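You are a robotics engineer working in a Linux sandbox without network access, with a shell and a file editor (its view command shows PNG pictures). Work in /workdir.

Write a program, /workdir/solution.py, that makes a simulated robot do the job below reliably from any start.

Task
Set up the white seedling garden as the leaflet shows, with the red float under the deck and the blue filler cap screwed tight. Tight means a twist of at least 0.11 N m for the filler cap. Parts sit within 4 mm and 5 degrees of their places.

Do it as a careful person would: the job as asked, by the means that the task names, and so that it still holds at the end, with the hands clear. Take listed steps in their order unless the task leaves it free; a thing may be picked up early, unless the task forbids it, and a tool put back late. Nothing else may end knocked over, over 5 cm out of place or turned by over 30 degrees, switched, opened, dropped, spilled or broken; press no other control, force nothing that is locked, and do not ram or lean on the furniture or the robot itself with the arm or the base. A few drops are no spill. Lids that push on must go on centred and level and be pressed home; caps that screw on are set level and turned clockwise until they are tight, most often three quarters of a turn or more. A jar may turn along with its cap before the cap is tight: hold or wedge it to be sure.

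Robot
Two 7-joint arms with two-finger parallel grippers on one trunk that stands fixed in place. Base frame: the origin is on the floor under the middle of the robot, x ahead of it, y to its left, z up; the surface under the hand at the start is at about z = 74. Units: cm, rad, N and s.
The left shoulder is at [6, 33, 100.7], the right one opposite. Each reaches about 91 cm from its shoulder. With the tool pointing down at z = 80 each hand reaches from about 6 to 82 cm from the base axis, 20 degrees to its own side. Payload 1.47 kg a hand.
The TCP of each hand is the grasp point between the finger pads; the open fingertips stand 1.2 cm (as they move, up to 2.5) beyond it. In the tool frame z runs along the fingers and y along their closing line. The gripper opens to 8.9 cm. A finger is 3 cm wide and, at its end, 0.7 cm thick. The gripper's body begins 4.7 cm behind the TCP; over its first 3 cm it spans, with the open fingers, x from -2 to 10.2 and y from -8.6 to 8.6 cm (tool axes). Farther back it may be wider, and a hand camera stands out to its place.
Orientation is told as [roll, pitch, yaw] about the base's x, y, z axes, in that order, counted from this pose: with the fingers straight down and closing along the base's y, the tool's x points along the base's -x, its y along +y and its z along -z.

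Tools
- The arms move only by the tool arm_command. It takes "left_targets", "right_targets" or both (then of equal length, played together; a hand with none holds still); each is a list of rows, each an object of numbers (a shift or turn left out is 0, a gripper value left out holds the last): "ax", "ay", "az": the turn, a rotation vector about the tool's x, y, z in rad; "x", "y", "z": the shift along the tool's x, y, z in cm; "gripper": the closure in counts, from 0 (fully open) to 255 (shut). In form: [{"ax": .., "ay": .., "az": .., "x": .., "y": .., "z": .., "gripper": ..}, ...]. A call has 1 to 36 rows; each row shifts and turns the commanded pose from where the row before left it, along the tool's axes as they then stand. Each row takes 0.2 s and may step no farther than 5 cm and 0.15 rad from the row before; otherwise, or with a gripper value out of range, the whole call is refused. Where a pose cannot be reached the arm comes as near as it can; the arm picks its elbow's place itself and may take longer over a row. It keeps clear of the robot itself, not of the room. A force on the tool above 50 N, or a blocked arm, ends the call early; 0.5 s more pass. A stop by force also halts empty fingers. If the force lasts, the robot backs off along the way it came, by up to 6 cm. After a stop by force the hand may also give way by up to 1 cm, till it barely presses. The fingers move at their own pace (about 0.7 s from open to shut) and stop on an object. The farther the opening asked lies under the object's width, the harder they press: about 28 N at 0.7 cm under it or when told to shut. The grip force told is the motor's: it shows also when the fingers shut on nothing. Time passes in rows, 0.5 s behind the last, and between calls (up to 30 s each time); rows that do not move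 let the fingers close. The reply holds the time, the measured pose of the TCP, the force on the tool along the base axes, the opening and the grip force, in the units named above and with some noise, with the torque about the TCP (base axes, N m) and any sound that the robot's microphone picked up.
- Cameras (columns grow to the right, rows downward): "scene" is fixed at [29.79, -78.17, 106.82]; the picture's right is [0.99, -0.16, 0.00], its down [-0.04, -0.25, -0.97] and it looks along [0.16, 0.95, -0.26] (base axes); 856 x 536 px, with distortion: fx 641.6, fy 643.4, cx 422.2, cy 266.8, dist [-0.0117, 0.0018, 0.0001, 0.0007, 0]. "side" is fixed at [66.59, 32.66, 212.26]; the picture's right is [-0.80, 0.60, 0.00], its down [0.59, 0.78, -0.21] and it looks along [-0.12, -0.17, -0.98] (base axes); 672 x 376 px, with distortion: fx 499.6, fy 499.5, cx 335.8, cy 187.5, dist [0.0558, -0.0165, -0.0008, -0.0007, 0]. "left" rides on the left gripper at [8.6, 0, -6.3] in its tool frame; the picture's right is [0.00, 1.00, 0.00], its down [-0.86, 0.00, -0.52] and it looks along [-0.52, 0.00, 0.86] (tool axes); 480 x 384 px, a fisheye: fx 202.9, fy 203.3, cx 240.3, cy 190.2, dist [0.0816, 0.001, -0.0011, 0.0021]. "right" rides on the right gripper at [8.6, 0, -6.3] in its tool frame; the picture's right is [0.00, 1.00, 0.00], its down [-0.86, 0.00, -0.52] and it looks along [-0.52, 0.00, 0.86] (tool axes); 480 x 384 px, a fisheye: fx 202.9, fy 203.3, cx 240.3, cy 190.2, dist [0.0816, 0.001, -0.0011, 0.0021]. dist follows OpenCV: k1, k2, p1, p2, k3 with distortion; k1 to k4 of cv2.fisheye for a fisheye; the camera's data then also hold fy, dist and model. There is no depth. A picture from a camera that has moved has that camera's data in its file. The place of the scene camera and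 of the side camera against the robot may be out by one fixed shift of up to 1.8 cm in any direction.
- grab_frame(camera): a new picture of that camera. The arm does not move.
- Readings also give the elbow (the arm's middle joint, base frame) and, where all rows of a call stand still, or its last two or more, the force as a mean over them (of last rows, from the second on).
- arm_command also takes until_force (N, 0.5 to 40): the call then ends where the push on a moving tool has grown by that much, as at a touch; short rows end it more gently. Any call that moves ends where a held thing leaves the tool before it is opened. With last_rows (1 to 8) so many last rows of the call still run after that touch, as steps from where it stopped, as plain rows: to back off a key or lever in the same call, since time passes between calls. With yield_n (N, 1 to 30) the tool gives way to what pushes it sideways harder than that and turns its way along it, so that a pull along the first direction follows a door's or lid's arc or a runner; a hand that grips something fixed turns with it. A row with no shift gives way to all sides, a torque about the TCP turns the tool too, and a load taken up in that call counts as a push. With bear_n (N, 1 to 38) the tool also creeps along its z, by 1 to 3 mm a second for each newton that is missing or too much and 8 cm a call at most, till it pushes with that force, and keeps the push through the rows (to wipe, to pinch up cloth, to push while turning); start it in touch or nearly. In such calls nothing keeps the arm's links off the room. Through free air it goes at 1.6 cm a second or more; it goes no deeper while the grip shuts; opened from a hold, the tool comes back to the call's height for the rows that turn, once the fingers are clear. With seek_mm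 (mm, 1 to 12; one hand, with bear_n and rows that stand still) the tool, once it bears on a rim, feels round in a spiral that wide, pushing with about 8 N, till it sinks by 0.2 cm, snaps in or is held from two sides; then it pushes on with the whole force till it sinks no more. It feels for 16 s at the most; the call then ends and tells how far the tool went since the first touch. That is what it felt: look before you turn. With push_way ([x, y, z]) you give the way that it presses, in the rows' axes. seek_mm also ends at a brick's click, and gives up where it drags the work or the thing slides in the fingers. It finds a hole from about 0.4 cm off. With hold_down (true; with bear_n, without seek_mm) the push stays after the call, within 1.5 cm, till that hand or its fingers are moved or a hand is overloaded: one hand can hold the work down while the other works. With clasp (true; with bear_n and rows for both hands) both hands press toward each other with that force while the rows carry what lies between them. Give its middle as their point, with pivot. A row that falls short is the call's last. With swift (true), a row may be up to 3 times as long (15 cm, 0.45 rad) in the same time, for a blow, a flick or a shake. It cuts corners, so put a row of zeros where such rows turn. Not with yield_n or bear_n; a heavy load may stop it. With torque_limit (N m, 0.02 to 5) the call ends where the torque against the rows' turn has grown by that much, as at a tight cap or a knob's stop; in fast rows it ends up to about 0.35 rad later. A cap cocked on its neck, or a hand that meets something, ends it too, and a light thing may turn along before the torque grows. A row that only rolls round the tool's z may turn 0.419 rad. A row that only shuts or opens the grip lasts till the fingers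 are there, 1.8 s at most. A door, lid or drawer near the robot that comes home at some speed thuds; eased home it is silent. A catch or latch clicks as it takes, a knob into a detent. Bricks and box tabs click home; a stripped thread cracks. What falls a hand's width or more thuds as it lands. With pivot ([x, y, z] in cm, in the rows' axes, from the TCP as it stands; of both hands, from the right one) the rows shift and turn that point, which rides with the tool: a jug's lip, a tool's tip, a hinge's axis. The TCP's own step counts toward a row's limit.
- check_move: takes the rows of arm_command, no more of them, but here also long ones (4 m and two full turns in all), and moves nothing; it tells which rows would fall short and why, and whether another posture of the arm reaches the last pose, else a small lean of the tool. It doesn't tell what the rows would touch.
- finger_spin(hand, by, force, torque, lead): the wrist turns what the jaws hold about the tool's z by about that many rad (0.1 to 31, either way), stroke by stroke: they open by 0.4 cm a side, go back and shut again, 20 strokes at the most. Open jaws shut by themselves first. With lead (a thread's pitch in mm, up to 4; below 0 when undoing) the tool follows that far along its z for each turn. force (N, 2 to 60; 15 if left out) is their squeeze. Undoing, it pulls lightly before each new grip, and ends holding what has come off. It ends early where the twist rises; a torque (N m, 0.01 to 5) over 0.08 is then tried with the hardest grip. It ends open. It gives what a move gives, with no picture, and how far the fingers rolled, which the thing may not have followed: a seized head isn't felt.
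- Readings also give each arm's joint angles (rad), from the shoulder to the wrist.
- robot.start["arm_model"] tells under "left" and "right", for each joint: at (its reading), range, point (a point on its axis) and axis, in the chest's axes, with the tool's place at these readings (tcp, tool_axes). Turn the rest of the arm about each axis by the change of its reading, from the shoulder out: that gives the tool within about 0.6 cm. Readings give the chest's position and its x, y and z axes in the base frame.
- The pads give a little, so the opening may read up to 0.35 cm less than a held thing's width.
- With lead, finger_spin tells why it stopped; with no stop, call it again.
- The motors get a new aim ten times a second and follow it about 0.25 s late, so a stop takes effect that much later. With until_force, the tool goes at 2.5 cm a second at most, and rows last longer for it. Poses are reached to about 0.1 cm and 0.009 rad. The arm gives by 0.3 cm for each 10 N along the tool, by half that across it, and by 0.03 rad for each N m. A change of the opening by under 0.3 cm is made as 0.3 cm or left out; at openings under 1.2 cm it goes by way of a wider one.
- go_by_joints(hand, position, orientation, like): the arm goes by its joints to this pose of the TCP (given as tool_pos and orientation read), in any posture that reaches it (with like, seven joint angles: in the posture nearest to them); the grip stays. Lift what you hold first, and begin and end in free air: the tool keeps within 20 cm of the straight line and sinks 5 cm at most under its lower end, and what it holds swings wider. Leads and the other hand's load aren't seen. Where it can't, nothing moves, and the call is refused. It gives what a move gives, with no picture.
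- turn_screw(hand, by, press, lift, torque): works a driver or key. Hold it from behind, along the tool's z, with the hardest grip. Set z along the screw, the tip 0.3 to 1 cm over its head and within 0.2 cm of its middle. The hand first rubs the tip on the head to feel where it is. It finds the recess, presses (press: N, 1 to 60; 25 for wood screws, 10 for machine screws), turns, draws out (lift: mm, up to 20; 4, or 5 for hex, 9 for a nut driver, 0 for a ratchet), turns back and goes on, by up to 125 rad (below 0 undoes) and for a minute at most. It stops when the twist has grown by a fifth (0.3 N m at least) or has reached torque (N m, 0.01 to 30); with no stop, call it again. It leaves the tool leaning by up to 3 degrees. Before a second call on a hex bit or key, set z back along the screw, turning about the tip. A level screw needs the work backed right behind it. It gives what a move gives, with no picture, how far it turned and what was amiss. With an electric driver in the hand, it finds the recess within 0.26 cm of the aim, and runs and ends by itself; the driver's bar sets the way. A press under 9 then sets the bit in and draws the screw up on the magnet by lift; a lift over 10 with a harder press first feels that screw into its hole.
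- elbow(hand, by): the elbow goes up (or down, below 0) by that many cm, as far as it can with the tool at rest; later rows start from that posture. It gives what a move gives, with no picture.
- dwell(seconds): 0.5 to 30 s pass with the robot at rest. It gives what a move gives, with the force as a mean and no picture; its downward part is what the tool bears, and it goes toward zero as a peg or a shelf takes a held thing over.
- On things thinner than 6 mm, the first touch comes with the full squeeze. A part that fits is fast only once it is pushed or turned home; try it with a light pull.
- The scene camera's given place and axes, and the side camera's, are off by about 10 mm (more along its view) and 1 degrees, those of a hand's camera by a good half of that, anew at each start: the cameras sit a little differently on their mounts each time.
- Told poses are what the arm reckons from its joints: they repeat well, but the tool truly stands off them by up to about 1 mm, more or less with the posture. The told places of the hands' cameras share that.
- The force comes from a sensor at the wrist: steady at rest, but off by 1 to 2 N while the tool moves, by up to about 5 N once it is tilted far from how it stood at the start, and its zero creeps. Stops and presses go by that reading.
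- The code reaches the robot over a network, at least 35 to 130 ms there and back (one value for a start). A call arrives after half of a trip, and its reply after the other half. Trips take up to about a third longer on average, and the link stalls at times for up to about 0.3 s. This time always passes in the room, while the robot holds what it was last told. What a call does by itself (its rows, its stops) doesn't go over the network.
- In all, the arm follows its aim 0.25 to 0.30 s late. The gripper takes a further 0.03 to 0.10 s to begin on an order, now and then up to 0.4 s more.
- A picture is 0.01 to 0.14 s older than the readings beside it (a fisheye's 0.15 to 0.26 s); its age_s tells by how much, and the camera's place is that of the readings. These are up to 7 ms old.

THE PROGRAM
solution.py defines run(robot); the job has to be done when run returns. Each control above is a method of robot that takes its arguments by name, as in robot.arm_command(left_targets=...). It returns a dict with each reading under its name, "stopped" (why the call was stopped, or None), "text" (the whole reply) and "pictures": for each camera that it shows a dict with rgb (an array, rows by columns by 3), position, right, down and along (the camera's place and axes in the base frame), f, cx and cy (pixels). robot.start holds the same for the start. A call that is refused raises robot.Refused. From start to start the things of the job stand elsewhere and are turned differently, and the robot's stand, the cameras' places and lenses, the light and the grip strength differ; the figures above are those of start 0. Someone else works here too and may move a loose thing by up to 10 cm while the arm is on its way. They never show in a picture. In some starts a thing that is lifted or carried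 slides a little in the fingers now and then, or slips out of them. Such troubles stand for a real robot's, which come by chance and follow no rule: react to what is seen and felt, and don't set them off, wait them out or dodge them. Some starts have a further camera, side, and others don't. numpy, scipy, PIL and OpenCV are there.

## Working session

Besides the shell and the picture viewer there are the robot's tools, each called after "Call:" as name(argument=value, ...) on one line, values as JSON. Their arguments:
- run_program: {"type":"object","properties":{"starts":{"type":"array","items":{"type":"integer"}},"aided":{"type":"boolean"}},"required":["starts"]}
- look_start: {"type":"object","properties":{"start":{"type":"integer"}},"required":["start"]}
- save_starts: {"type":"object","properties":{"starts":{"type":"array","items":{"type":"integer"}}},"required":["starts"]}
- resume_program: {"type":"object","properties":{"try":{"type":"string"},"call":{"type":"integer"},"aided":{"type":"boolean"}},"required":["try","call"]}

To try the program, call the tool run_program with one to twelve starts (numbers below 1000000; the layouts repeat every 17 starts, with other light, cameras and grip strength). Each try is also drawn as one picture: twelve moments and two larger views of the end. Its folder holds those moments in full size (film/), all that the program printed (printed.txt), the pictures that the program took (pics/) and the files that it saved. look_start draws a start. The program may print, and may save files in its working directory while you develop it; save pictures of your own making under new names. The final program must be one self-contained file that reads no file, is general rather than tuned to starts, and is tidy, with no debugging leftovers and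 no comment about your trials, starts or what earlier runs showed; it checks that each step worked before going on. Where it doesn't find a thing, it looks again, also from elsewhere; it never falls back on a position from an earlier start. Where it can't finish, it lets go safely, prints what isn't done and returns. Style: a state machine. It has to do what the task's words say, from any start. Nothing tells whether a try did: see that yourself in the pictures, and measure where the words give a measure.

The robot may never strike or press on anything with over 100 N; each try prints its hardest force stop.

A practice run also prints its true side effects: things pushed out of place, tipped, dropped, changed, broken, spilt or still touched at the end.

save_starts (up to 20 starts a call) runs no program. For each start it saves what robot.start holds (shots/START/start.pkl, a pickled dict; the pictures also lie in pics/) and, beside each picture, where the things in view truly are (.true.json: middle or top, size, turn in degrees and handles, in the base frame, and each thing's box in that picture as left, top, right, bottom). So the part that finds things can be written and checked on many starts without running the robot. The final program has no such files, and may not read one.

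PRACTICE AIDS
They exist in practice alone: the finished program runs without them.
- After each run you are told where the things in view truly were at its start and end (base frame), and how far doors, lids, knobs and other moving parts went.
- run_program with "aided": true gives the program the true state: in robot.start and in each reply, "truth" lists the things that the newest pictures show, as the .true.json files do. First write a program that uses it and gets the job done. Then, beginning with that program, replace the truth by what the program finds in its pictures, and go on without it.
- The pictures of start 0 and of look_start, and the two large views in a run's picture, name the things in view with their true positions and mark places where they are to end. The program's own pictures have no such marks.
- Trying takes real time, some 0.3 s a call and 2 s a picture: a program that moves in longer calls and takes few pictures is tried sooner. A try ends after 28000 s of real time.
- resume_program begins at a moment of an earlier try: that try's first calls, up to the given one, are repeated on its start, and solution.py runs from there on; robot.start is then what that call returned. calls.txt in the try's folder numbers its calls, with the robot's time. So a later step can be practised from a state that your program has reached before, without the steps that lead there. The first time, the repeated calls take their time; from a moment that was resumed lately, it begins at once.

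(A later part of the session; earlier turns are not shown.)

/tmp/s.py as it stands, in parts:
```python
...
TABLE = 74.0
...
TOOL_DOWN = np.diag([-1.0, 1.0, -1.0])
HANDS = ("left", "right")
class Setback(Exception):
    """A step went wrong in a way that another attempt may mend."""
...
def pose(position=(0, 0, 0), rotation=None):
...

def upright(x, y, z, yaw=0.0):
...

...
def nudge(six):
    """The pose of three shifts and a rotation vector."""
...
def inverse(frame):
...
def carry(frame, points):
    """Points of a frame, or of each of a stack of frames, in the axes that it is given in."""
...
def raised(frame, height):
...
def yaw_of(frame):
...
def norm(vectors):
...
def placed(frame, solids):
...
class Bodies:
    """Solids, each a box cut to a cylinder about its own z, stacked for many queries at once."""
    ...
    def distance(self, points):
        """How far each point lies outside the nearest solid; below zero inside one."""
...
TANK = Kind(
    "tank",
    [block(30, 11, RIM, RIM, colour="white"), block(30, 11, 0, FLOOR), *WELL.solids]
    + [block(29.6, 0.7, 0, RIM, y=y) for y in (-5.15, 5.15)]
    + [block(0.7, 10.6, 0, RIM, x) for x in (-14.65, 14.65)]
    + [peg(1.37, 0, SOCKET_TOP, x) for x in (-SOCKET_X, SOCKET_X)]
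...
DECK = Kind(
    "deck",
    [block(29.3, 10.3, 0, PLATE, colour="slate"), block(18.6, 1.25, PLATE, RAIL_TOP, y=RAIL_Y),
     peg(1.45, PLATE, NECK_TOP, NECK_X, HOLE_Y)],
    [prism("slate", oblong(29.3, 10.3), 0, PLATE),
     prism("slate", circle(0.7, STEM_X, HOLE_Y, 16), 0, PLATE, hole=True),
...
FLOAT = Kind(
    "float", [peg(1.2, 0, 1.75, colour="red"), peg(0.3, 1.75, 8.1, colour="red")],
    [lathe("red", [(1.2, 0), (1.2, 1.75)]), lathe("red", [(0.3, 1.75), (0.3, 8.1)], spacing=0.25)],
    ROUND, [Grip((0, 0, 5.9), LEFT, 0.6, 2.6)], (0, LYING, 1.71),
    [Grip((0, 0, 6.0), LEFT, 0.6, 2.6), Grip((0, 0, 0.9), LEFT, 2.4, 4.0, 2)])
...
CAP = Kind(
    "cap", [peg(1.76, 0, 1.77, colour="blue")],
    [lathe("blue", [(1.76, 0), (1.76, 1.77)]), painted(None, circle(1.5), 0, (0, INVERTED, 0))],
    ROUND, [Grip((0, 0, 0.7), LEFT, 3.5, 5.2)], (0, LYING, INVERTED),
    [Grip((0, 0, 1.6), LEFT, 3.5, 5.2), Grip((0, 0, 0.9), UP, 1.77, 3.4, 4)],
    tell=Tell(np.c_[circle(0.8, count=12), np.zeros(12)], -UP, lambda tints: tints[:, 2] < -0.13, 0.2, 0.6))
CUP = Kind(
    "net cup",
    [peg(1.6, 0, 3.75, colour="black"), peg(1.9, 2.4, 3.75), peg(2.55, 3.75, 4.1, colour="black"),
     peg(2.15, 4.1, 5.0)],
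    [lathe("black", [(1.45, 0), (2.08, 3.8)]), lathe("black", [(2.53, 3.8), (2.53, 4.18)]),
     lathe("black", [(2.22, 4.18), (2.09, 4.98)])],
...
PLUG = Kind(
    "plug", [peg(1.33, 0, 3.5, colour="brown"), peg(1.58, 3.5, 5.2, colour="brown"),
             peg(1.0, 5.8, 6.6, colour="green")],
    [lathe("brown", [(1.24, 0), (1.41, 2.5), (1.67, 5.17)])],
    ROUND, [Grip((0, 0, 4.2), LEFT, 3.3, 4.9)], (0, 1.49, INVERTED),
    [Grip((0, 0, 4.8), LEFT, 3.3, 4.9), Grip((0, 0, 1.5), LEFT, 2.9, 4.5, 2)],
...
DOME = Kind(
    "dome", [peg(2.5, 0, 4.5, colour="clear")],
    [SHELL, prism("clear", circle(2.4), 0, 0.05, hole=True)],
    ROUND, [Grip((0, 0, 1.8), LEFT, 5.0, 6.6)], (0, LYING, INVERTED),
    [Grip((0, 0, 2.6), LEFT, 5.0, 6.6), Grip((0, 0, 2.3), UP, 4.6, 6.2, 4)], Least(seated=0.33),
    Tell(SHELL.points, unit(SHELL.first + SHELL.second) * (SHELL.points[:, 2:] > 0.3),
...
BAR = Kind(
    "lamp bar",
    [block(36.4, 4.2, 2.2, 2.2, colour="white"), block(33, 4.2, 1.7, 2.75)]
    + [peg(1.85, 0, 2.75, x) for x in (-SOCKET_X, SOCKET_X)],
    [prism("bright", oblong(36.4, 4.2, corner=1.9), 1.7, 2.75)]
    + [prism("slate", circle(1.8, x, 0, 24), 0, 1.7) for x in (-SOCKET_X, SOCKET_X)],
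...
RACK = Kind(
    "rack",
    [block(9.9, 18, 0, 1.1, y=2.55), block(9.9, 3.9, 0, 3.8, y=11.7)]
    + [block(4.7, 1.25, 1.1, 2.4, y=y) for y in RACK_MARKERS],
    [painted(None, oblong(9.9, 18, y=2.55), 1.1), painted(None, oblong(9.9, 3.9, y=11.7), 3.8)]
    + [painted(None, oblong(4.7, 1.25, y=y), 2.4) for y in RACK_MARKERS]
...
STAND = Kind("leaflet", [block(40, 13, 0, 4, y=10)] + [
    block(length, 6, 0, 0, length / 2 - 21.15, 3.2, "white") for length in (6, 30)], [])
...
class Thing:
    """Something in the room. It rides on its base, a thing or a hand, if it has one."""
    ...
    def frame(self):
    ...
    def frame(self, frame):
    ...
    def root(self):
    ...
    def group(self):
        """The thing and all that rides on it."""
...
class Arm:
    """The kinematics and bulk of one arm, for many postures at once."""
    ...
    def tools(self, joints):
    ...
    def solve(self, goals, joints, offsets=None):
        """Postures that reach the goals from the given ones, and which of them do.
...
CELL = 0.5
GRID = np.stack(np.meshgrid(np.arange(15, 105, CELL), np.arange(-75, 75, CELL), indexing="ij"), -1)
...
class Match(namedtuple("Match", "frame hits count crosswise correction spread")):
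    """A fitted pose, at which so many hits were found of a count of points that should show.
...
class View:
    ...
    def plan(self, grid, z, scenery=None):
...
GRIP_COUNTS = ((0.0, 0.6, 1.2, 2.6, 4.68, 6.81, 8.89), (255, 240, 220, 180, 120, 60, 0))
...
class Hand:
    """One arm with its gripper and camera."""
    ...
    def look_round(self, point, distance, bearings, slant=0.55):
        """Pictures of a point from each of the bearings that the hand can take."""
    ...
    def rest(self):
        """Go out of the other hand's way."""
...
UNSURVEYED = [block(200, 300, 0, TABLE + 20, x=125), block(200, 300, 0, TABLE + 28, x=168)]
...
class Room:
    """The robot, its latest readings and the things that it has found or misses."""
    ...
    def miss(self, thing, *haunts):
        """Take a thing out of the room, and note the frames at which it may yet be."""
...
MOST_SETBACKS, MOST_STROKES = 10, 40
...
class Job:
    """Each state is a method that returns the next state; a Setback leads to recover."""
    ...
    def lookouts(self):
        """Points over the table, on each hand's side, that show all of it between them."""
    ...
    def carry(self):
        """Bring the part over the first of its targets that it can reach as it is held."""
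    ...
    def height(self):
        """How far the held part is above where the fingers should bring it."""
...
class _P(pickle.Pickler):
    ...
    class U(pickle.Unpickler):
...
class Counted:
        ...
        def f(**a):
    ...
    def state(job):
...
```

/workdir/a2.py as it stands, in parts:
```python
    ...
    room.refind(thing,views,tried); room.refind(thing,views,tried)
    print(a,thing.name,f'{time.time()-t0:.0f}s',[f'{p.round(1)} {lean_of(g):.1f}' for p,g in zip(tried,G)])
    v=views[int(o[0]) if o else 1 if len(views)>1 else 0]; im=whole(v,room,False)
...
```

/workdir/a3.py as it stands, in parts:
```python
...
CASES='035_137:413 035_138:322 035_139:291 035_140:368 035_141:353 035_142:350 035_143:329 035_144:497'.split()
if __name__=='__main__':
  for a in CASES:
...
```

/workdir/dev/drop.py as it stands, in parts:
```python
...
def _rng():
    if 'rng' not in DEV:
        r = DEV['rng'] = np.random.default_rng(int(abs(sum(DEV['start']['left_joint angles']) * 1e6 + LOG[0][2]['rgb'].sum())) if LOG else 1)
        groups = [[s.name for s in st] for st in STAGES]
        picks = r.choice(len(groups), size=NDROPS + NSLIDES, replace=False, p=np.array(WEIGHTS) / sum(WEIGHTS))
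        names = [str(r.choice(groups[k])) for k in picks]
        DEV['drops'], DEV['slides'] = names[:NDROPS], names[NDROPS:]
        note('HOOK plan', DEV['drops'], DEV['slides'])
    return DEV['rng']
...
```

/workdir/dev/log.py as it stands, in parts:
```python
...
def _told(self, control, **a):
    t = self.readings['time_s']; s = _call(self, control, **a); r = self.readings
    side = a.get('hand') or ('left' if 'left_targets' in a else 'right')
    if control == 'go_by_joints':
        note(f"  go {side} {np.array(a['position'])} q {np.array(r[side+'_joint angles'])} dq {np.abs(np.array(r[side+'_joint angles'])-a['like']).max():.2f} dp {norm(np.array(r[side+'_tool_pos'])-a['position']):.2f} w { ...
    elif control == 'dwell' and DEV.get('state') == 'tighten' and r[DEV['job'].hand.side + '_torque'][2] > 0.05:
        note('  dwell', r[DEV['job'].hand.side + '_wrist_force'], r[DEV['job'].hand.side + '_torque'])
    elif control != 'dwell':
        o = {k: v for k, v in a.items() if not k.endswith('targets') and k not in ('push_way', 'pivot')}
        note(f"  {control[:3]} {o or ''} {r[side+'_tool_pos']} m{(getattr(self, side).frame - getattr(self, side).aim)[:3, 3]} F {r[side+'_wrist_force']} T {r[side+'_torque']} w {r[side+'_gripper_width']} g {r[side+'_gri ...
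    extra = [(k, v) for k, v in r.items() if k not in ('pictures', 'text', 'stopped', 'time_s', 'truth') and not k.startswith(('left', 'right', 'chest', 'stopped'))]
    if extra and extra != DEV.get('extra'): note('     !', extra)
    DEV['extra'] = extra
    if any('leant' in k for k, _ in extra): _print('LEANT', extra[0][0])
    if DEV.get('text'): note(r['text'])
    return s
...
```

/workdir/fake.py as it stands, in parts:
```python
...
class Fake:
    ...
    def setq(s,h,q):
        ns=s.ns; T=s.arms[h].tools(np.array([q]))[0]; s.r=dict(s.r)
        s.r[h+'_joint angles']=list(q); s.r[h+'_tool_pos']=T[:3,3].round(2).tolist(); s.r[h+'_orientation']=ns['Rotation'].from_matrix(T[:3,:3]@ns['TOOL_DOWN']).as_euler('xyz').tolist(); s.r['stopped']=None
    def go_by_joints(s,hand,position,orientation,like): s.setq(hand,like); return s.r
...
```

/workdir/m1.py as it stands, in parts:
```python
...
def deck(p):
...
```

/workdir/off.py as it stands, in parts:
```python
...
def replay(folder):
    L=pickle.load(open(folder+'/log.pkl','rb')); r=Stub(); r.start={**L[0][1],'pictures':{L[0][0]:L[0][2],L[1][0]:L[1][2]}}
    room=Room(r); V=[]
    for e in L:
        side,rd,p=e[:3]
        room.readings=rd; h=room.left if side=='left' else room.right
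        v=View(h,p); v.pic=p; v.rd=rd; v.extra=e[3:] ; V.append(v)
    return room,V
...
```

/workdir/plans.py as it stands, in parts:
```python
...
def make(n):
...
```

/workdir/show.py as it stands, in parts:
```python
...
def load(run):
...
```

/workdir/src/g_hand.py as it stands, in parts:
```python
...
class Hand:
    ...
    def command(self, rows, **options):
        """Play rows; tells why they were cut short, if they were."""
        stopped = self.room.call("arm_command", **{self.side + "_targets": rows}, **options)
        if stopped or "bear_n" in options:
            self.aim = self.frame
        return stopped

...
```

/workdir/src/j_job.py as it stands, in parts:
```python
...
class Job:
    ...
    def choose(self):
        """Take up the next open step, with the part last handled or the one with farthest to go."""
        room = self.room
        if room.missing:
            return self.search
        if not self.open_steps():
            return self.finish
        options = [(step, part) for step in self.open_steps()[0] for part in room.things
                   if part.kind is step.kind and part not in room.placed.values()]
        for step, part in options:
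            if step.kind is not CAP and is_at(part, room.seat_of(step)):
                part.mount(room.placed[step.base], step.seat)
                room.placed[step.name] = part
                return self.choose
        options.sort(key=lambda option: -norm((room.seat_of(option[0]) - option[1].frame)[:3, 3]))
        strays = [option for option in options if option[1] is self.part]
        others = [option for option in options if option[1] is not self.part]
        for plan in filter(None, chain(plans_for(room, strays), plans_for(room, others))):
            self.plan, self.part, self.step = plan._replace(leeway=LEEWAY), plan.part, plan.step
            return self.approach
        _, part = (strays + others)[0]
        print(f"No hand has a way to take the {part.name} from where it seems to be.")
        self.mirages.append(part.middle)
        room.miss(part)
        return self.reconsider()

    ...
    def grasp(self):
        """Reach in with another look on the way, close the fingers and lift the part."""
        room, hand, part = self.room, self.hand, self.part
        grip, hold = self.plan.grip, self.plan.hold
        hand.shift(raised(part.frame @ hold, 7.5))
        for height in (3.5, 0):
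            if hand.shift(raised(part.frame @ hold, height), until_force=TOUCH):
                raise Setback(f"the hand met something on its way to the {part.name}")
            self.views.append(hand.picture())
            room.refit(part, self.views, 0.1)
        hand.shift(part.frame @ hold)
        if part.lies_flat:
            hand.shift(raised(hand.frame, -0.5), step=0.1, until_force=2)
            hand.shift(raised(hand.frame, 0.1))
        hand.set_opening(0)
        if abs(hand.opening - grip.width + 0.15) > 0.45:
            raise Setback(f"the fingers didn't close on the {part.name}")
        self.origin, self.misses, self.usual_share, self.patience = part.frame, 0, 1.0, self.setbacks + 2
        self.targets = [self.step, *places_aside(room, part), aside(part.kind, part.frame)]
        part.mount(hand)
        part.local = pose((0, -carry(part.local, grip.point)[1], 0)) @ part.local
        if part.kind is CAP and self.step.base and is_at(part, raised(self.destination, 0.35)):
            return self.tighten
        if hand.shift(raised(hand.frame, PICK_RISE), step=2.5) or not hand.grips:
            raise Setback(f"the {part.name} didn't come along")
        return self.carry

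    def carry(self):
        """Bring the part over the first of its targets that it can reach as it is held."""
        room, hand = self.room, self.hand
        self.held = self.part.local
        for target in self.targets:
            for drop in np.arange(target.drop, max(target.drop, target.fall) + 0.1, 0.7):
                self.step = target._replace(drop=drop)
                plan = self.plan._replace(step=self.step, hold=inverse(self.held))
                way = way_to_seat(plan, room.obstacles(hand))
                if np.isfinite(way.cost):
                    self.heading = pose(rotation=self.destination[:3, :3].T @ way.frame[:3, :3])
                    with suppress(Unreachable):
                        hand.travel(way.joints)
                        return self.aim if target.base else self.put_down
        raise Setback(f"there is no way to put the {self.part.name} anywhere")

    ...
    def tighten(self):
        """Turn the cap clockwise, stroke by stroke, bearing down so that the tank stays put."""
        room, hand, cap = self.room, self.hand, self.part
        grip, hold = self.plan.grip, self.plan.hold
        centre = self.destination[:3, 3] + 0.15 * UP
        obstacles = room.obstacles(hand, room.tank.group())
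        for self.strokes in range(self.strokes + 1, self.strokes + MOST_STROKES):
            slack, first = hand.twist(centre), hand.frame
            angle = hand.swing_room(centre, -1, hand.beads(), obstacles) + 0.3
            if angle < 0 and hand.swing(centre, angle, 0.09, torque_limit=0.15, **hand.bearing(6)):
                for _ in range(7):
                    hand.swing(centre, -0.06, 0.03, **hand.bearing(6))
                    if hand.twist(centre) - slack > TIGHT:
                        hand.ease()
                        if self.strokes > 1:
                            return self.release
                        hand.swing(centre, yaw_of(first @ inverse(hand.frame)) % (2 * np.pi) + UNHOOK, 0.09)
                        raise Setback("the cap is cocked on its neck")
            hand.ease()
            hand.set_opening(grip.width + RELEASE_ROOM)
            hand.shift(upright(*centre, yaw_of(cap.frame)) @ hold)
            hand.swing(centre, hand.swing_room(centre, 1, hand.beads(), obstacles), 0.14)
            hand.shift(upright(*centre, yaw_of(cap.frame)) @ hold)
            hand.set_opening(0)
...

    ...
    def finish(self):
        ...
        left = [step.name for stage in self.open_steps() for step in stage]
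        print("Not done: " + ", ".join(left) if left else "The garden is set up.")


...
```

```bash
cd /workdir && cat src/f_sight.py | sed -n 1,175p; ls shots | wc -l
```

```text
# ---------------------------------------------------------------- seeing

CELL = 0.5
GRID = np.stack(np.meshgrid(np.arange(15, 105, CELL), np.arange(-75, 75, CELL), indexing="ij"), -1)
TABLE_TOP = np.dstack([GRID, np.full(GRID.shape[:2], TABLE)])
DRAWS = np.random.default_rng(0).uniform(-2, 2, (1500, 12))


class Match(namedtuple("Match", "frame hits count crosswise correction spread")):
    """A fitted pose, at which so many hits were found of a count of points that should show.

    crosswise is the share of hits among the points that a shift along the pivot's x would move.
    """

    @property
    def share(self):
        return self.hits / (self.count + 3)

    @property
    def weight(self):
        """What speaks for the pose, less what speaks against it."""
        return self.hits - 0.4 * self.count


def tint(colours):
    red, green, blue = np.moveaxis(np.log(np.maximum(colours, 0) + 6), -1, 0)
    return np.stack([red - green, green - blue, 0.1 * (red + green + blue)], axis=-1)


class View:
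    """A picture from a hand's fisheye camera."""

    def __init__(self, hand, picture):
        self.hand, self.tool = hand, hand.frame
        axes = np.transpose([picture["right"], picture["down"], picture["along"]])
        self.told = pose(picture["position"], turn(turn_of(axes)))
        self.focus = np.array([picture["f"], picture["fy"]])
        self.centre = np.array([picture["cx"], picture["cy"]])
        self.lens = np.r_[picture["dist"][::-1], 1.0]
        self.colours = cv2.GaussianBlur(picture["rgb"].astype(np.float32), (0, 0), 0.6)
        self.free = np.zeros(self.colours.shape[:2], np.uint8)
        cv2.circle(self.free, self.centre.astype(int), 228, 1, -1)
        self.free[:6] = self.free[325:] = 0
        fingers = finger_beads(hand.opening)
        centres = carry(hand.frame, fingers[:, :3])
        sizes = self.focus[0] * (fingers[:, 3] + hand.doubt) / norm(centres - self.camera[:3, 3])
        for pixel, size in zip(self.project(centres), sizes):
            cv2.circle(self.free, pixel.astype(int), int(1.15 * size), 0, -1)

    @property
    def camera(self):
        return self.told @ self.hand.correction

    def carried(self):
        """The same picture as if it had been taken from where the hand is now."""
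        view = copy(self)
        view.told = self.hand.frame @ inverse(self.tool) @ self.told
        return view

    def project(self, points, camera=None):
        camera = self.camera if camera is None else camera
        local = (points - camera[:3, 3]) @ camera[:3, :3]
        angle = np.arctan2(norm(local[..., :2]), local[..., 2])
        bent = angle * np.polyval(self.lens, angle ** 2)
        return self.centre + self.focus * unit(local[..., :2]) * bent[..., None]

    def sample(self, pixels):
        return cv2.remap(self.colours, pixels.astype(np.float32), None, cv2.INTER_CUBIC)

    def shows(self, points, scenery):
        """Which points are in the picture and hidden neither by the hand nor by the scenery."""
        pixels = np.clip(self.project(points), 0, np.subtract(self.free.shape[::-1], 1)).astype(int)
        shown = self.free[pixels[..., 1], pixels[..., 0]] > 0
        if scenery and shown.any():
            shown[shown] = ~scenery.hide(self.camera[:3, 3], points[shown])
        return shown

    def tints(self, points, scenery=None):
        """The tints seen at a table of points, and which of the points show."""
        return tint(self.sample(self.project(points))) - self.hand.wood, self.shows(points, scenery)

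    def plan(self, grid, z, scenery=None):
        return self.tints(np.dstack([grid, np.full(grid.shape[:2], z)]), scenery)

    def wood(self):
        """At which points of the table its wood shows."""
        tints, shown = self.tints(TABLE_TOP)
        return shown & (norm(tints[..., :2]) < 0.17) & (tints[..., 2] > -0.2)

    def edge_profiles(self, points, tangents, outward, looks, reach):
        """Scan across expected edges, in half pixels: their normals, where edges are, how sure."""
        pixels = self.project(points)
        along = unit(self.project(points + 0.01 * tangents) - pixels)
        normals = along[:, ::-1] * (1, -1)
        leaving = np.sum(normals * (self.project(points + 0.01 * outward) - pixels), axis=1)
        normals *= np.where(leaving < 0, -1, 1)[:, None]
        steps = np.arange(-2 * reach - 4, 2 * reach + 5) / 2
        lines = pixels[:, None] + steps[:, None] * normals[:, None]
        profile = sum(self.sample(lines + k * along[:, None]) for k in (-1, 0, 1)) / 3
        contrast = norm(profile[:, 2:] - profile[:, :-2])
        before, peak, after = contrast[:, 2:-4], contrast[:, 3:-3], contrast[:, 4:-2]
        tints = tint(profile) - self.hand.wood
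        unlike = norm(tints - looks[:, None, :3])
        step = looks[:, 3:4] * (unlike[:, 8:] - unlike[:, :-8])
        step += looks[:, 4:] * norm(tints[:, 8:] - tints[:, :-8])
        sure = np.clip(step / 0.08 - 0.3, 0, 1) * np.clip(peak / 4 - 0.3, 0, 1)
        sure *= ((peak >= before) & (peak > after)) * (0.6 + 0.4 * np.tanh(peak / 15))
        places = steps[4:-4] + 0.25 * (before - after) / np.minimum(before - 2 * peak + after, -1e-6)
        return normals, places, sure


def edge_look(colour):
    """An edge's inner colour, how much a step to that colour counts and how much any step does."""
    if colour is None:
        return 0, 0, 0, 0, 0.7
    return *COLOURS[colour], 1, 2.0 * (colour == "clear")


def opaque(solids):
    return Bodies([solid for solid in solids if solid.colour != "clear"] + [block(1, 1, 0, 1)])


def visible_edges(thing, view, scenery, alone):
    """Points, tangents, outward ways and looks of the edges that a view should show."""
    rows = []
    for part in [thing] if alone else [thing] + thing.riders:
        frame = part.frame
        eye = carry(inverse(frame), view.camera[:3, 3])
        for edges in part.kind.edges:
            points, tangents, outward = edges.seen_from(eye)
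            row = np.c_[carry(frame, points), tangents @ frame[:3, :3].T, outward @ frame[:3, :3].T,
                        np.tile(edge_look(edges.colour), (len(points), 1))]
            if part.kind.places == ROUND and not edges.is_painted:
                beyond = 2 * (points + 0.3 * unit(outward)) - eye
                row = row[~opaque(part.kind.solids).hide(eye, beyond)]
            rows.append(row)
    rows = np.vstack(rows)
    return np.hsplit(rows[view.shows(rows[:, :3], scenery)], (3, 6, 9))


def scan(thing, views, others, pivot, spread, widest, alone):
    """Edge profiles in all views, with how each point would shift for each unknown.

    Edges close to the camera get a blur above one, as they magnify the shape's own errors.
    """
    scenery = opaque(others + thing.solids())
    found = []
    for view in views:
        points, *rest = visible_edges(thing, view, scenery, alone)
        if len(points) < 8:
            continue
        normals, places, sure = view.edge_profiles(points, *rest, widest)
        pixels, slopes = view.project(points), []
        for column in spread.T * 0.01:
            moved = carry(pivot @ nudge(column[:6]) @ inverse(pivot), points)
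            shifted = view.project(moved, view.camera @ nudge(column[6:]))
            slopes.append(np.sum((shifted - pixels) * normals, axis=1) / 0.01)
        blur = np.maximum(1, 13 / norm(points - view.camera[:3, 3]))
        found.append((np.transpose(slopes), places, sure, blur[:, None]))
    return [np.vstack(column) for column in zip(*found)]


def vote(slopes, sure):
    """The values of the unknowns, out of many drawn, that bring most points near an edge."""
    some = slice(None, None, 1 + len(slopes) // 400)
    slopes, best = slopes[some], np.zeros(slopes.shape[1])
    for scale, width in ((1.0, 3.0), (0.25, 1.5)):
        heat = ndimage.grey_dilation(sure[some], structure=-0.3 * (np.arange(-6, 7)[None] / width) ** 2)
        heat = np.pad(np.maximum(heat, 0), ((0, 0), (1, 1)))
        draws = np.vstack([best, best + scale * DRAWS[:, :len(best)]])
        index = np.clip(np.rint(2 * draws @ slopes.T) + heat.shape[1] // 2, 0, heat.shape[1] - 1)
        scores = heat[np.arange(len(slopes)), index.astype(int)].mean(axis=1)
        best = draws[np.argmax(scores - 0.004 * np.sum(draws ** 2, axis=1))]
    return best
37
```

```bash
cd /workdir && cat > kin.py <<'E'
"""kin.py SEED_FROM SEED_TO [v]: whole state machine on synthetic layouts, kinematic robot, perfect sight"""
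import os; os.environ['OMP_NUM_THREADS']=os.environ['OPENBLAS_NUM_THREADS']='1'
from off import *
import builtins; P=builtins.print; SAY=[]
def print(*a,**k): SAY.append(' '.join(map(str,a)))
STARTS=[pickle.load(open(f,'rb')) for f in sorted(glob.glob('shots/*/start.pkl'))]
for s in STARTS: s.pop('pictures')
class Kin:
    class Refused(Exception): pass
    def __init__(s,start): s.start=start; s.r=dict(start); s.arms={h:Arm(start,h) for h in HANDS}; s.job=None; s.turned=0; s.strokes=0; s.short=0
    def setq(s,h,q):
        T=s.arms[h].tools(np.array([q]))[0]; s.r=dict(s.r)
        s.r[h+'_joint angles']=list(q); s.r[h+'_tool_pos']=T[:3,3].tolist(); s.r[h+'_orientation']=Rotation.from_matrix(T[:3,:3]@TOOL_DOWN).as_euler('xyz').tolist(); s.r['stopped']=None
    def go_by_joints(s,hand,position,orientation,like): s.setq(hand,like); return s.r
    def dwell(s,seconds): s.r=dict(s.r,stopped=None); return s.r
    def arm_command(s,pivot=(0,0,0),**k):
        h='left' if 'left_targets' in k else 'right'; q=np.array([s.r[h+'_joint angles']]); T=s.arms[h].tools(q)[0]; job=s.job; stop=None; pv=pose(pivot)
        s.strokes+='torque_limit' in k
        for row in k[h+'_targets']:
            six=np.array([row.get(a,0) for a in('x','y','z','ax','ay','az')]); T2=T@pv@nudge(six)@inverse(pv)
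            if job.state in('seat','put_down') and 'until_force' in k and job.height()+(T2-T)[2,3]<-0.1: stop='touch'; break
            if job.state=='draw' and 'until_force' in k and T2[2,3]<(job.part.frame@job.plan.hold)[2,3]-.1: stop='touch'; break
            if 'torque_limit' in k:
                s.turned+=norm(six[3:])
                if s.turned>12.3: stop='torque'; break
            T=T2; q,ok=s.arms[h].solve(T[None],q); s.setq(h,q[0])
            if norm((s.arms[h].tools(q)[0]-T)[:3,3])>.2: s.short+=1; SAY.append(f'SHORT {job.state} {job.part.name}')
            if 'gripper' in row:
                w=float(np.interp(row['gripper'],GRIP_COUNTS[1][::-1],GRIP_COUNTS[0][::-1])); shut=w==0 and job.state in('grasp','tighten')
                s.r[h+'_gripper_width']=job.plan.grip.width-.15 if shut else w; s.r[h+'_grip_force']=28*shut
        s.r=dict(s.r,stopped=stop); return s.r
class Dummy:
    def __init__(s,h): s.hand=h
    def carried(s): return s
Hand.picture=lambda s:Dummy(s)
Hand.twist=lambda s,c:1.0*(s.room.robot.turned>12.3)
def refit(room,thing,views,doubt):
    job=room.robot.job
    if job.state=='grasp' and job.mover is not None:
        job.mover-=1
        if job.mover<0 and not thing.base:
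            job.mover=None; f=thing.frame; rng=job.rng
            for _ in range(50):
                a=rng.uniform(0,7); thing.frame=pose(rng.uniform(5,10)*np.array([np.cos(a),np.sin(a),0]))@f
                if fits(room,thing,[t for t in room.things if t is not thing],1.5): 
                    SAY.append(f'MOVED {thing.name} {thing.frame[:2,3].round()}'); room.miss(thing,f); raise Setback('moved')
            thing.frame=f
    if not views: SAY.append('NOVIEW refit '+job.state+' '+job.part.name)
Room.refit=refit
def is_seated(room,part,views):
    return True
Room.is_seated=is_seated
_look=Room.look
def look(room,*a,**k):
    v=_look(room,*a,**k)
    if not v: SAY.append(f'NOVIEW {room.robot.job.state} {room.robot.job.part.name}')
    return v
Room.look=look
Room.take_stock=lambda *a:None
def refind(room,thing,views,tried):
    if thing.floor>TABLE+.05 and thing.floor<TABLE+5.5: thing.frame=raised(thing.frame,TABLE-thing.floor)
    room.look(thing.middle,22); del room.missing[thing]; room.things+=thing.group()
Room.refind=refind
Job.fit_load=lambda job,*a:(Match(job.part.frame,90,100,1,None,None),)*2
def flat(solids): return Bodies([s._replace(half=np.r_[s.half[:2],40]) for s in solids if s.half[2] and s.frame[2,2]>.99])
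def fits(room,t,others,gap):
    o=t.outline if t.kind.edges else carry(t.frame,[(x,y,0) for x in np.arange(-21,21.1,1) for y in (0,16.5)])
    if t.kind.grips and (o[:,0].min()<room.top[0,0]+.8 or o[:,1].max()>room.top[1,1]-3.5 or t.frame[0,3]>89): return False
    S=[s for x in others for s in placed(x.frame,x.kind.solids)]
    return not S or flat(S).distance(o).min()>gap
def layout(seed):
    rng=np.random.default_rng(seed); U=rng.uniform; robot=Kin(STARTS[rng.integers(len(STARTS))])
    room=Room.__new__(Room); room.robot,room.readings=robot,robot.start; room.left,room.right=room.hands=[Hand(room,x) for x in HANDS]
    room.placed,room.missing,room.unknown={}, {}, []
    xf,ye=rng.choice([20,25,30,30,34,34,34,40,40]),rng.choice([46,46,52,57,62]); room.top=np.array([[xf,min(xf+68,104)],[-75,ye]],float)
    D=np.radians; flip=lambda:180*(rng.random()<.2)
    while True:
        T=np.array([xf+U(30,34.5),ye-U(54,59.5)]); room.things=[]
        def put(make,place,gap=2.0):
            for _ in range(60):
                t=make(); x,y,yaw=place(); t.frame=upright(*(T+(x,y)),TABLE,D(yaw))
                if fits(room,t,room.things,gap): room.things+=t.group(); return t
            raise KeyError
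        try:
            tank=put(lambda:Thing(TANK),lambda f=flip():(0,0,-90+U(-8,8)+f))
            put(leaflet,lambda:(U(9,14.5),U(-6,7),-90+U(-8,9)),2.3); put(leaflet,lambda:(U(12,16),U(-57,-51),-90),-5)
            put(lambda:Thing(BAR),lambda:(U(-15,-11),U(-2,5),90+U(-5,6)))
            put(lambda:Thing(DECK),lambda f=flip():(U(-25.5,-22),U(-6,5),-90+U(-5,7)+f),1.7)
            put(loaded_rack,lambda:(U(-16,-7),U(-30,-24.5),-89+U(-9,9)),1.9)
            for k in (CAP,FLOAT): put(lambda:Thing(k),lambda:(U(-31,22),U(-33.5,-15.5),0),2.2)
            for k in (CUP,PLUG,DOME)*3: put(lambda:Thing(k),lambda:(U(-31,25),U(15,53),0),2.2)
            break
        except KeyError: pass
    room.tank=room.placed['tank']=tank
    inside=np.all((GRID>room.top[:,0])&(GRID<room.top[:,1]),axis=-1); room.strangers=inside&(GRID[...,1]<T[1]-38)
    room.bare=ndimage.distance_transform_edt(inside&~room.strangers,CELL)
    job=Job.__new__(Job); job.room=room; robot.job=job; job.rng=rng
    job.mirages,job.setbacks,job.record,job.patience=[],0,0,0
    job.step=job.part=job.plan=job.origin=job.held=job.heading=None
    job.targets,job.views,job.misses,job.strokes,job.usual_share=[],[],0,0,1.0
    job.mover=2*int(rng.integers(12)) if rng.random()<.6 else None; job.state='survey'
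    return room,job
def survey(job):
    room=job.room; things=room.things; deck=next(t for t in things if t.kind is DECK); room.things,room.unknown=[],UNSURVEYED; n=[]
    for hand,point in zip((room.right,room.left),job.lookouts()):
        n.append(len(hand.look_round(point,44,(0,hand.arm.sign*np.pi/2,np.pi)))); hand.rest()
    room.things=[t for t in things if t.root().kind in (DECK,BAR,TANK,RACK,STAND)]; room.unknown=[]
    for hand in room.hands: n.append(len(hand.look_round(deck.frame[:3,3],22,np.arange(4)*np.pi/2))); hand.rest()
    room.things=things
    if min(n)<2: SAY.append(f'SURVEY {n}')
    return job.choose
def describe(room):
    T=room.tank.frame[:2,3]; g=lambda k:next(t for t in room.things if t.kind is k); f=lambda t:f"{t.frame[:2,3].round().astype(int)}{np.degrees(yaw_of(t.frame)):.0f}"
    return f"wall {room.wall:.0f} tank {f(room.tank)} deck {f(g(DECK))} bar {f(g(BAR))} rack {f(g(RACK))} cap {f(g(CAP))[:-1]} float {f(g(FLOAT))[:-1]}"
def play(seed,verbose=False,until=None):
    SAY.clear(); room,job=layout(seed); d=describe(room); state=lambda:survey(job); t0=time.time()
    while state:
        job.state=state.__name__
        if until and until(job): return room,job
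        if job.state=='draw': SAY.append('draw '+job.part.name)
        if job.state=='put_down': SAY.append('aside '+job.part.name)
        if verbose and job.state=='approach': P(job.state,(job.step or job.part).name,job.hand.side,job.part.frame[:2,3].round(1),f'{np.arcsin(job.plan.hold[2,0]):.2f}',SAY[-2:])
        try: state=state()
        except Setback as e:
            if str(e)!='moved': SAY.append(f'Setback({job.state} {job.part and job.part.name}): {e}')
            job.setbacks+=1; state=job.recover if job.setbacks<MOST_SETBACKS else job.finish
            if not job.part: state=None
    ok=SAY[-1:]==['The garden is set up.']; ev=list(dict.fromkeys(s[:70] for s in SAY[:len(SAY)-ok]))
    P(seed,'OK ' if ok else 'FAIL',f'strokes {room.robot.strokes}',ev or '',d if not ok or any(not e.startswith(('MOVED','draw')) for e in ev) else '',f'{time.time()-t0:.0f}s',flush=True)
    return room,job
if __name__=='__main__':
    for seed in range(int(sys.argv[1]),int(sys.argv[2])): play(seed,len(sys.argv)>3)
E
(python3 kin.py 0 3 > k0.txt 2>&1 &); timeout 400 python3 kin.py 3 6; cat k0.txt
```

```text
No hand has a way to take the cap from where it seems to be.
No hand has a way to take the cap from where it seems to be.
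No hand has a way to take the cap from where it seems to be.
No hand has a way to take the cap from where it seems to be.
No hand has a way to take the cap from where it seems to be.
No hand has a way to take the cap from where it seems to be.
No hand has a way to take the cap from where it seems to be.
No hand has a way to take the cap from where it seems to be.
No hand has a way to take the cap from where it seems to be.
No hand has a way to take the cap from where it seems to be.
Not done: filler cap, net cup at the float's end, net cup in the middle, net cup at the cap's end, plug at the float's end, plug in the middle, plug at the cap's end, dome at the float's end, dome in the middle, dome at the cap's end, green marker, purple marker, yellow marker, post at the float's end, post at the cap's end, lamp bar
3 FAIL strokes 0  wall 49 tank [ 54 -11]89 deck [ 31 -14]-87 bar [ 41 -10]91 rack [ 44 -40]-98 cap [ 74 -39]- float [ 64 -44]- 150s
The garden is set up.
4 FAIL strokes 9 ['draw cap'] wall 65 tank [74  8]-92 deck [50 12]-84 bar [61  9]94 rack [ 60 -19]-85 cap [ 79 -17]- float [ 84 -23]- 24s
The garden is set up.
5 FAIL strokes 8 ['draw cap', 'MOVED dome [64. 27.]'] wall 49 tank [ 72 -10]88 deck [ 48 -12]-85 bar [58 -9]96 rack [ 61 -37]-94 cap [ 81 -31]- float [ 47 -31]- 27s
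The garden is set up.
0 FAIL strokes 5 ['MOVED net cup [49. 45.]'] wall 55 tank [67 -2]-82 deck [42 -7]94 bar [54  0]96 rack [ 51 -30]-82 cap [ 69 -27]- float [ 77 -34]- 19s
No hand has a way to take the float from where it seems to be.
No hand has a way to take the float from where it seems to be.
No hand has a way to take the float from where it seems to be.
No hand has a way to take the float from where it seems to be.
No hand has a way to take the float from where it seems to be.
No hand has a way to take the float from where it seems to be.
No hand has a way to take the float from where it seems to be.
No hand has a way to take the float from where it seems to be.
No hand has a way to take the float from where it seems to be.
No hand has a way to take the float from where it seems to be.
Not done: float, deck, filler cap, net cup at the float's end, net cup in the middle, net cup at the cap's end, plug at the float's end, plug in the middle, plug at the cap's end, dome at the float's end, dome in the middle, dome at the cap's end, green marker, purple marker, yellow marker, post at the float's end, post at the cap's end, lamp bar
1 FAIL strokes 0  wall 60 tank [65 -2]-91 deck [41 -7]-90 bar [52 -2]94 rack [ 50 -31]-84 cap [ 72 -26]- float [ 85 -26]- 42s
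The garden is set up.
2 FAIL strokes 6 ['MOVED net cup [61. 37.]'] wall 49 tank [64 -9]-86 deck [ 40 -12]-91 bar [49 -7]92 rack [ 54 -38]-96 cap [ 38 -41]- float [ 38 -34]- 25s
```

```bash
cd /workdir && python3 - <<'E'
s=open('kin.py').read()
s=s.replace("def print(*a,**k): SAY.append(' '.join(map(str,a)))","import off; off.print=lambda *a:SAY.append(' '.join(map(str,a))); BEHIND=int(os.environ.get('BEHIND',0))")
s=s.replace("for k in (CAP,FLOAT): put(lambda:Thing(k),lambda:(U(-31,22),U(-33.5,-15.5),0),2.2)","for i,k in enumerate((CAP,FLOAT)): put(lambda:Thing(k),lambda:(U(0,22) if BEHIND and seed%2==i else U(-31,-10),U(-33.5,-15.5),0),2.2)")
s=s.replace("""        if job.state=='draw':""","""        if SAY and SAY[-1].startswith('No hand'): break
        if job.state=='draw':""").replace("[:-1]} float","[:7]} float").replace("{f(g(FLOAT))[:-1]}","{f(g(FLOAT))[:9]}").replace("{f(g(CAP))[:7]}","{f(g(CAP))[:9]}")
open('kin.py','w').write(s)
E
(timeout 560 python3 kin.py 0 30 > k0.txt 2>&1 &); timeout 560 python3 kin.py 30 60 > k1.txt 2>&1; sleep 2; cat k0.txt k1.txt | cut -c1-330
```

```text
0 OK  strokes 6   20s
1 OK  strokes 6 ['MOVED dome [76. 27.]']  21s
2 OK  strokes 6   27s
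3 OK  strokes 5 ['MOVED cap [ 26. -38.]']  26s
4 OK  strokes 8   28s
5 OK  strokes 22 ['MOVED dome [57. 31.]']  31s
6 OK  strokes 17   17s
7 OK  strokes 5 ['MOVED dome [51. 34.]']  22s
8 OK  strokes 6 ['MOVED dome [61. 38.]']  22s
9 OK  strokes 7 ['MOVED net cup [80. 52.]']  25s
10 OK  strokes 17 ['MOVED cap [ 45. -35.]']  26s
11 OK  strokes 6 ['MOVED net cup [81. 29.]']  17s
12 OK  strokes 5   19s
13 OK  strokes 6 ['MOVED dome [61. 38.]']  23s
14 OK  strokes 5 ['MOVED net cup [74. 36.]']  23s
15 OK  strokes 5   17s
16 OK  strokes 5 ['MOVED net cup [84. 37.]']  20s
17 OK  strokes 5   21s
18 OK  strokes 6   17s
19 OK  strokes 22 ['MOVED dome [74. 13.]']  16s
20 OK  strokes 6 ['MOVED net cup [55. 11.]']  18s
21 OK  strokes 5 ['draw lamp bar']  23s
22 OK  strokes 6 ['MOVED cap [ 42. -21.]']  18s
23 OK  strokes 6 ['MOVED plug [71. 38.]']  18s
24 OK  strokes 5 ['MOVED net cup [80. 24.]']  17s
25 FAIL strokes 0 ['MOVED float [ 34. -30.]', "Setback(seat deck): the deck doesn't go in", 'aside deck', 'No hand has a way to take the deck from where it seems to be.'] wall 65 tank [56  6]85 deck [31  5]-90 bar [42  8]92 rack [ 41 -20]-88 cap [ 29 -15] float [ 31 -24] 14s
30 OK  strokes 45 ["Setback(tighten cap): the cap doesn't get tight", 'MOVED net cup [53. 26.]'] wall 60 tank [60  0]-84 deck [38  0]-86 bar [48  4]89 rack [ 49 -25]-95 cap [ 36 -30] float [ 38 -25] 21s
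31 OK  strokes 5   35s
32 OK  strokes 6 ['MOVED plug [36. 25.]']  21s
33 OK  strokes 6   21s
34 OK  strokes 5 ['MOVED dome [35. 25.]']  23s
35 OK  strokes 6   22s
36 FAIL strokes 0 ["Setback(seat cap): the filler cap doesn't go in", 'aside cap', 'No hand has a way to take the cap from where it seems to be.'] wall 55 tank [59 -4]-90 deck [35 -8]-89 bar [46 -2]95 rack [ 49 -34]-90 cap [ 36 -30] float [ 31 -36] 54s
37 OK  strokes 6 ['MOVED plug [60. 28.]']  21s
38 OK  strokes 6 ['MOVED cap [ 46. -31.]']  21s
39 OK  strokes 6 ['MOVED plug [84. 29.]']  18s
40 OK  strokes 6   20s
41 OK  strokes 5 ['MOVED dome [79. 48.]']  19s
42 OK  strokes 6 ['MOVED net cup [71. 24.]', 'draw lamp bar']  21s
43 OK  strokes 18 ['MOVED float [ 43. -47.]', 'draw lamp bar']  17s
44 OK  strokes 5   20s
45 OK  strokes 6   21s
46 OK  strokes 6 ['MOVED float [ 50. -37.]']  24s
47 OK  strokes 6 ['MOVED dome [48. 46.]']  18s
48 OK  strokes 6   15s
49 OK  strokes 5   18s
50 OK  strokes 5 ['MOVED dome [52. 41.]']  26s
51 OK  strokes 5 ['MOVED net cup [86. 43.]']  20s
52 OK  strokes 6 ['MOVED plug [67. 32.]']  26s
53 OK  strokes 5 ['MOVED plug [59. 19.]']  20s
```

```bash
cd /workdir && sed -i 's/job.height()+(T2-T)\[2,3\]<-0.1/job.height()+(T2-T0)[2,3]<-0.1/; s/job=s.job; stop=None;/job=s.job; T0=T; stop=None;/' kin.py && (python3 kin.py 25 26 & python3 kin.py 36 37; wait); (BEHIND=1 timeout 520 python3 kin.py 100 130 > k0.txt 2>&1 &); BEHIND=1 timeout 520 python3 kin.py 130 160 > k1.txt 2>&1; sleep 2; cat k0.txt k1.txt | cut -c1-330
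```

```text
36 OK  strokes 6 ['MOVED net cup [56. 26.]']  17s
25 OK  strokes 6 ['MOVED float [ 34. -30.]']  20s
100 FAIL strokes 0 ['No hand has a way to take the cap from where it seems to be.'] wall 49 tank [71 -8]-88 deck [48 -3]-89 bar [57 -6]91 rack [ 62 -36]-80 cap [ 89 -29] float [ 49 -35] 38s
101 FAIL strokes 0 ['No hand has a way to take the float from where it seems to be.'] wall 60 tank [74  0]-83 deck [49 -6]-92 bar [60  2]89 rack [ 65 -26]-86 cap [ 52 -24] float [ 82 -25] 4s
102 OK  strokes 6   15s
103 OK  strokes 17   17s
104 OK  strokes 5 ['MOVED plug [80. 27.]']  23s
105 OK  strokes 5   17s
106 OK  strokes 5 ['MOVED float [ 48. -44.]']  23s
107 OK  strokes 5   18s
108 OK  strokes 5   28s
109 OK  strokes 22 ['MOVED dome [87. 33.]']  29s
110 OK  strokes 6 ['MOVED plug [71. 47.]']  22s
111 OK  strokes 6 ['MOVED cap [ 29. -36.]']  20s
112 OK  strokes 12   19s
113 OK  strokes 5   21s
114 OK  strokes 5   20s
115 OK  strokes 6 ['MOVED plug [52. 21.]']  18s
116 OK  strokes 6 ['MOVED dome [36. 26.]']  20s
117 OK  strokes 6   23s
118 OK  strokes 6   22s
119 OK  strokes 5 ['MOVED plug [77. 20.]']  23s
120 OK  strokes 5   26s
121 OK  strokes 6   29s
122 OK  strokes 5 ['MOVED cap [ 78. -44.]']  28s
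130 OK  strokes 14 ['MOVED float [ 37. -50.]']  19s
131 OK  strokes 6 ['MOVED plug [61. 27.]']  17s
132 OK  strokes 6 ['MOVED dome [34. 32.]', 'draw lamp bar']  19s
133 OK  strokes 5   21s
134 OK  strokes 5   24s
135 OK  strokes 5 ['MOVED net cup [48. 40.]']  21s
136 OK  strokes 5 ['MOVED float [ 29. -24.]']  19s
137 FAIL strokes 0 ['No hand has a way to take the float from where it seems to be.'] wall 49 tank [ 72 -11]-90 deck [ 48 -10]88 bar [60 -8]91 rack [ 65 -38]-84 cap [ 53 -41] float [ 83 -37] 5s
138 OK  strokes 5 ['MOVED dome [47. 46.]']  22s
139 OK  strokes 5   17s
140 OK  strokes 5 ['MOVED plug [79. 41.]']  22s
141 OK  strokes 6   16s
142 OK  strokes 6 ['MOVED deck [30.  5.]']  20s
143 OK  strokes 6 ['MOVED dome [79. 28.]']  19s
144 OK  strokes 5 ['MOVED float [ 51. -40.]']  25s
145 OK  strokes 6 ['MOVED net cup [74. 25.]']  22s
146 FAIL strokes 0 ['No hand has a way to take the cap from where it seems to be.'] wall 55 tank [72 -4]-95 deck [48 -3]-88 bar [58 -5]90 rack [ 60 -34]-82 cap [ 89 -30] float [ 50 -24] 32s
147 OK  strokes 6   29s
148 OK  strokes 5   19s
149 OK  strokes 5 ['MOVED net cup [27. 44.]']  21s
150 OK  strokes 22 ['MOVED dome [50. 26.]']  20s
151 OK  strokes 5 ['MOVED net cup [45. 43.]', 'draw lamp bar']  25s
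152 OK  strokes 5   17s
153 OK  strokes 6 ['MOVED plug [71. 41.]']  26s
154 OK  strokes 5 ['MOVED plug [46. 30.]']  21s
```

```bash
cd /workdir; (python3 kin.py 200 270 > k0.txt 2>&1 &) ; python3 kin.py 270 340 > k1.txt 2>&1; sleep 45; cat k0.txt k1.txt | grep -c OK;  cat k0.txt k1.txt | grep wall | cut -c1-360
```

```text
Still running in the background as job /tmp/bash_jobs.1000/6c5033f424ff (pid 16546).
```

```bash
cd /workdir; cat /tmp/bash_jobs.1000/6c5033f424ff/stdout; cat k0.txt k1.txt | awk '{print $4}' | sort -n | tail -12 | tr '\n' ' '
```

```text
133
218 FAIL strokes 0 ['No hand has a way to take the deck from where it seems to be.'] wall 65 tank [74  4]86 deck [49 -1]-89 bar [61  5]87 rack [ 65 -25]-81 cap [ 46 -27] float [ 49 -20] 6s
224 FAIL strokes 312 ["Setback(tighten cap): the cap doesn't get tight", 'MOVED cap [ 76. -20.]', 'Setback(tighten cap): the cap is cocked on its neck', "Not done: filler cap, net cup at the float's end, net cup in the middl"] wall 55 tank [67 -3]-88 deck [42 -1]96 bar [55 -3]91 rack [ 55 -29]-86 cap [ 40 -29] float [ 42 -23] 49s
231 OK  strokes 42 ["Setback(tighten cap): the cap doesn't get tight", 'MOVED dome [44. 29.]'] wall 49 tank [ 65 -10]-91 deck [ 41 -15]-94 bar [ 53 -11]88 rack [ 52 -37]-83 cap [ 41 -43] float [ 41 -37] 26s
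247 OK  strokes 41 ["Setback(tighten cap): the cap doesn't get tight", 'MOVED plug [86. 29.]'] wall 49 tank [ 67 -11]-93 deck [ 42 -12]89 bar [54 -7]94 rack [ 53 -36]-88 cap [ 40 -39] float [ 39 -32] 22s
248 FAIL strokes 5 ['Setback(approach dome): the left arm has no clear way', "Not done: dome at the float's end, green marker, purple marker, yellow"] wall 65 tank [64  4]-93 deck [41  2]-93 bar [51  4]85 rack [ 56 -25]-86 cap [ 37 -24] float [ 45 -28] 33s
267 OK  strokes 40 ["Setback(tighten cap): the cap doesn't get tight", 'MOVED net cup [42. 47.]'] wall 65 tank [68  8]-86 deck [42  6]91 bar [53 10]92 rack [ 59 -21]-83 cap [ 44 -18] float [ 38 -16] 24s
277 OK  strokes 42 ['MOVED cap [ 44. -17.]', "Setback(tighten cap): the cap doesn't get tight"] wall 60 tank [66  3]-89 deck [41  5]-89 bar [51  4]91 rack [ 57 -23]-88 cap [ 40 -21] float [ 39 -15] 24s
290 OK  strokes 5 ['Setback(approach net cup): the left arm has no clear way', 'aside net cup'] wall 55 tank [62 -3]-90 deck [39 -4]-85 bar [49  0]88 rack [ 51 -29]-86 cap [ 37 -34] float [ 33 -26] 71s
296 OK  strokes 45 ["Setback(tighten cap): the cap doesn't get tight", 'MOVED net cup [77. 34.]'] wall 49 tank [65 -9]-92 deck [ 41 -10]-89 bar [52 -6]86 rack [ 52 -35]-85 cap [ 41 -36] float [ 38 -29] 28s
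297 OK  strokes 6 ['MOVED net cup [47. 51.]', 'Setback(approach dome): the left arm has no clear way', 'aside dome'] wall 60 tank [51  1]82 deck [27  6]-93 bar [37  2]86 rack [ 38 -29]-97 cap [ 26 -16] float [ 33 -19] 46s
299 OK  strokes 42 ["Setback(tighten cap): the cap doesn't get tight", 'MOVED net cup [66. 35.]'] wall 49 tank [ 65 -10]-92 deck [ 42 -13]-88 bar [52 -8]91 rack [ 53 -37]-85 cap [ 37 -37] float [ 41 -41] 28s
316 FAIL strokes 0 ['No hand has a way to take the deck from where it seems to be.'] wall 55 tank [74 -5]95 deck [50 -6]-84 bar [63 -5]96 rack [ 66 -31]-82 cap [ 45 -35] float [ 49 -32] 5s
317 FAIL strokes 0 ['No hand has a way to take the deck from where it seems to be.'] wall 65 tank [74  4]87 deck [49  2]-89 bar [61  5]91 rack [ 62 -23]-88 cap [ 44 -20] float [ 50 -19] 7s
329 OK  strokes 42 ["Setback(tighten cap): the cap doesn't get tight"] wall 65 tank [61  3]-87 deck [37 -2]-86 bar [48  7]93 rack [ 52 -24]-89 cap [ 33 -27] float [ 41 -30] 20s
29 29 29 29 40 41 42 42 42 42 45 312 
```

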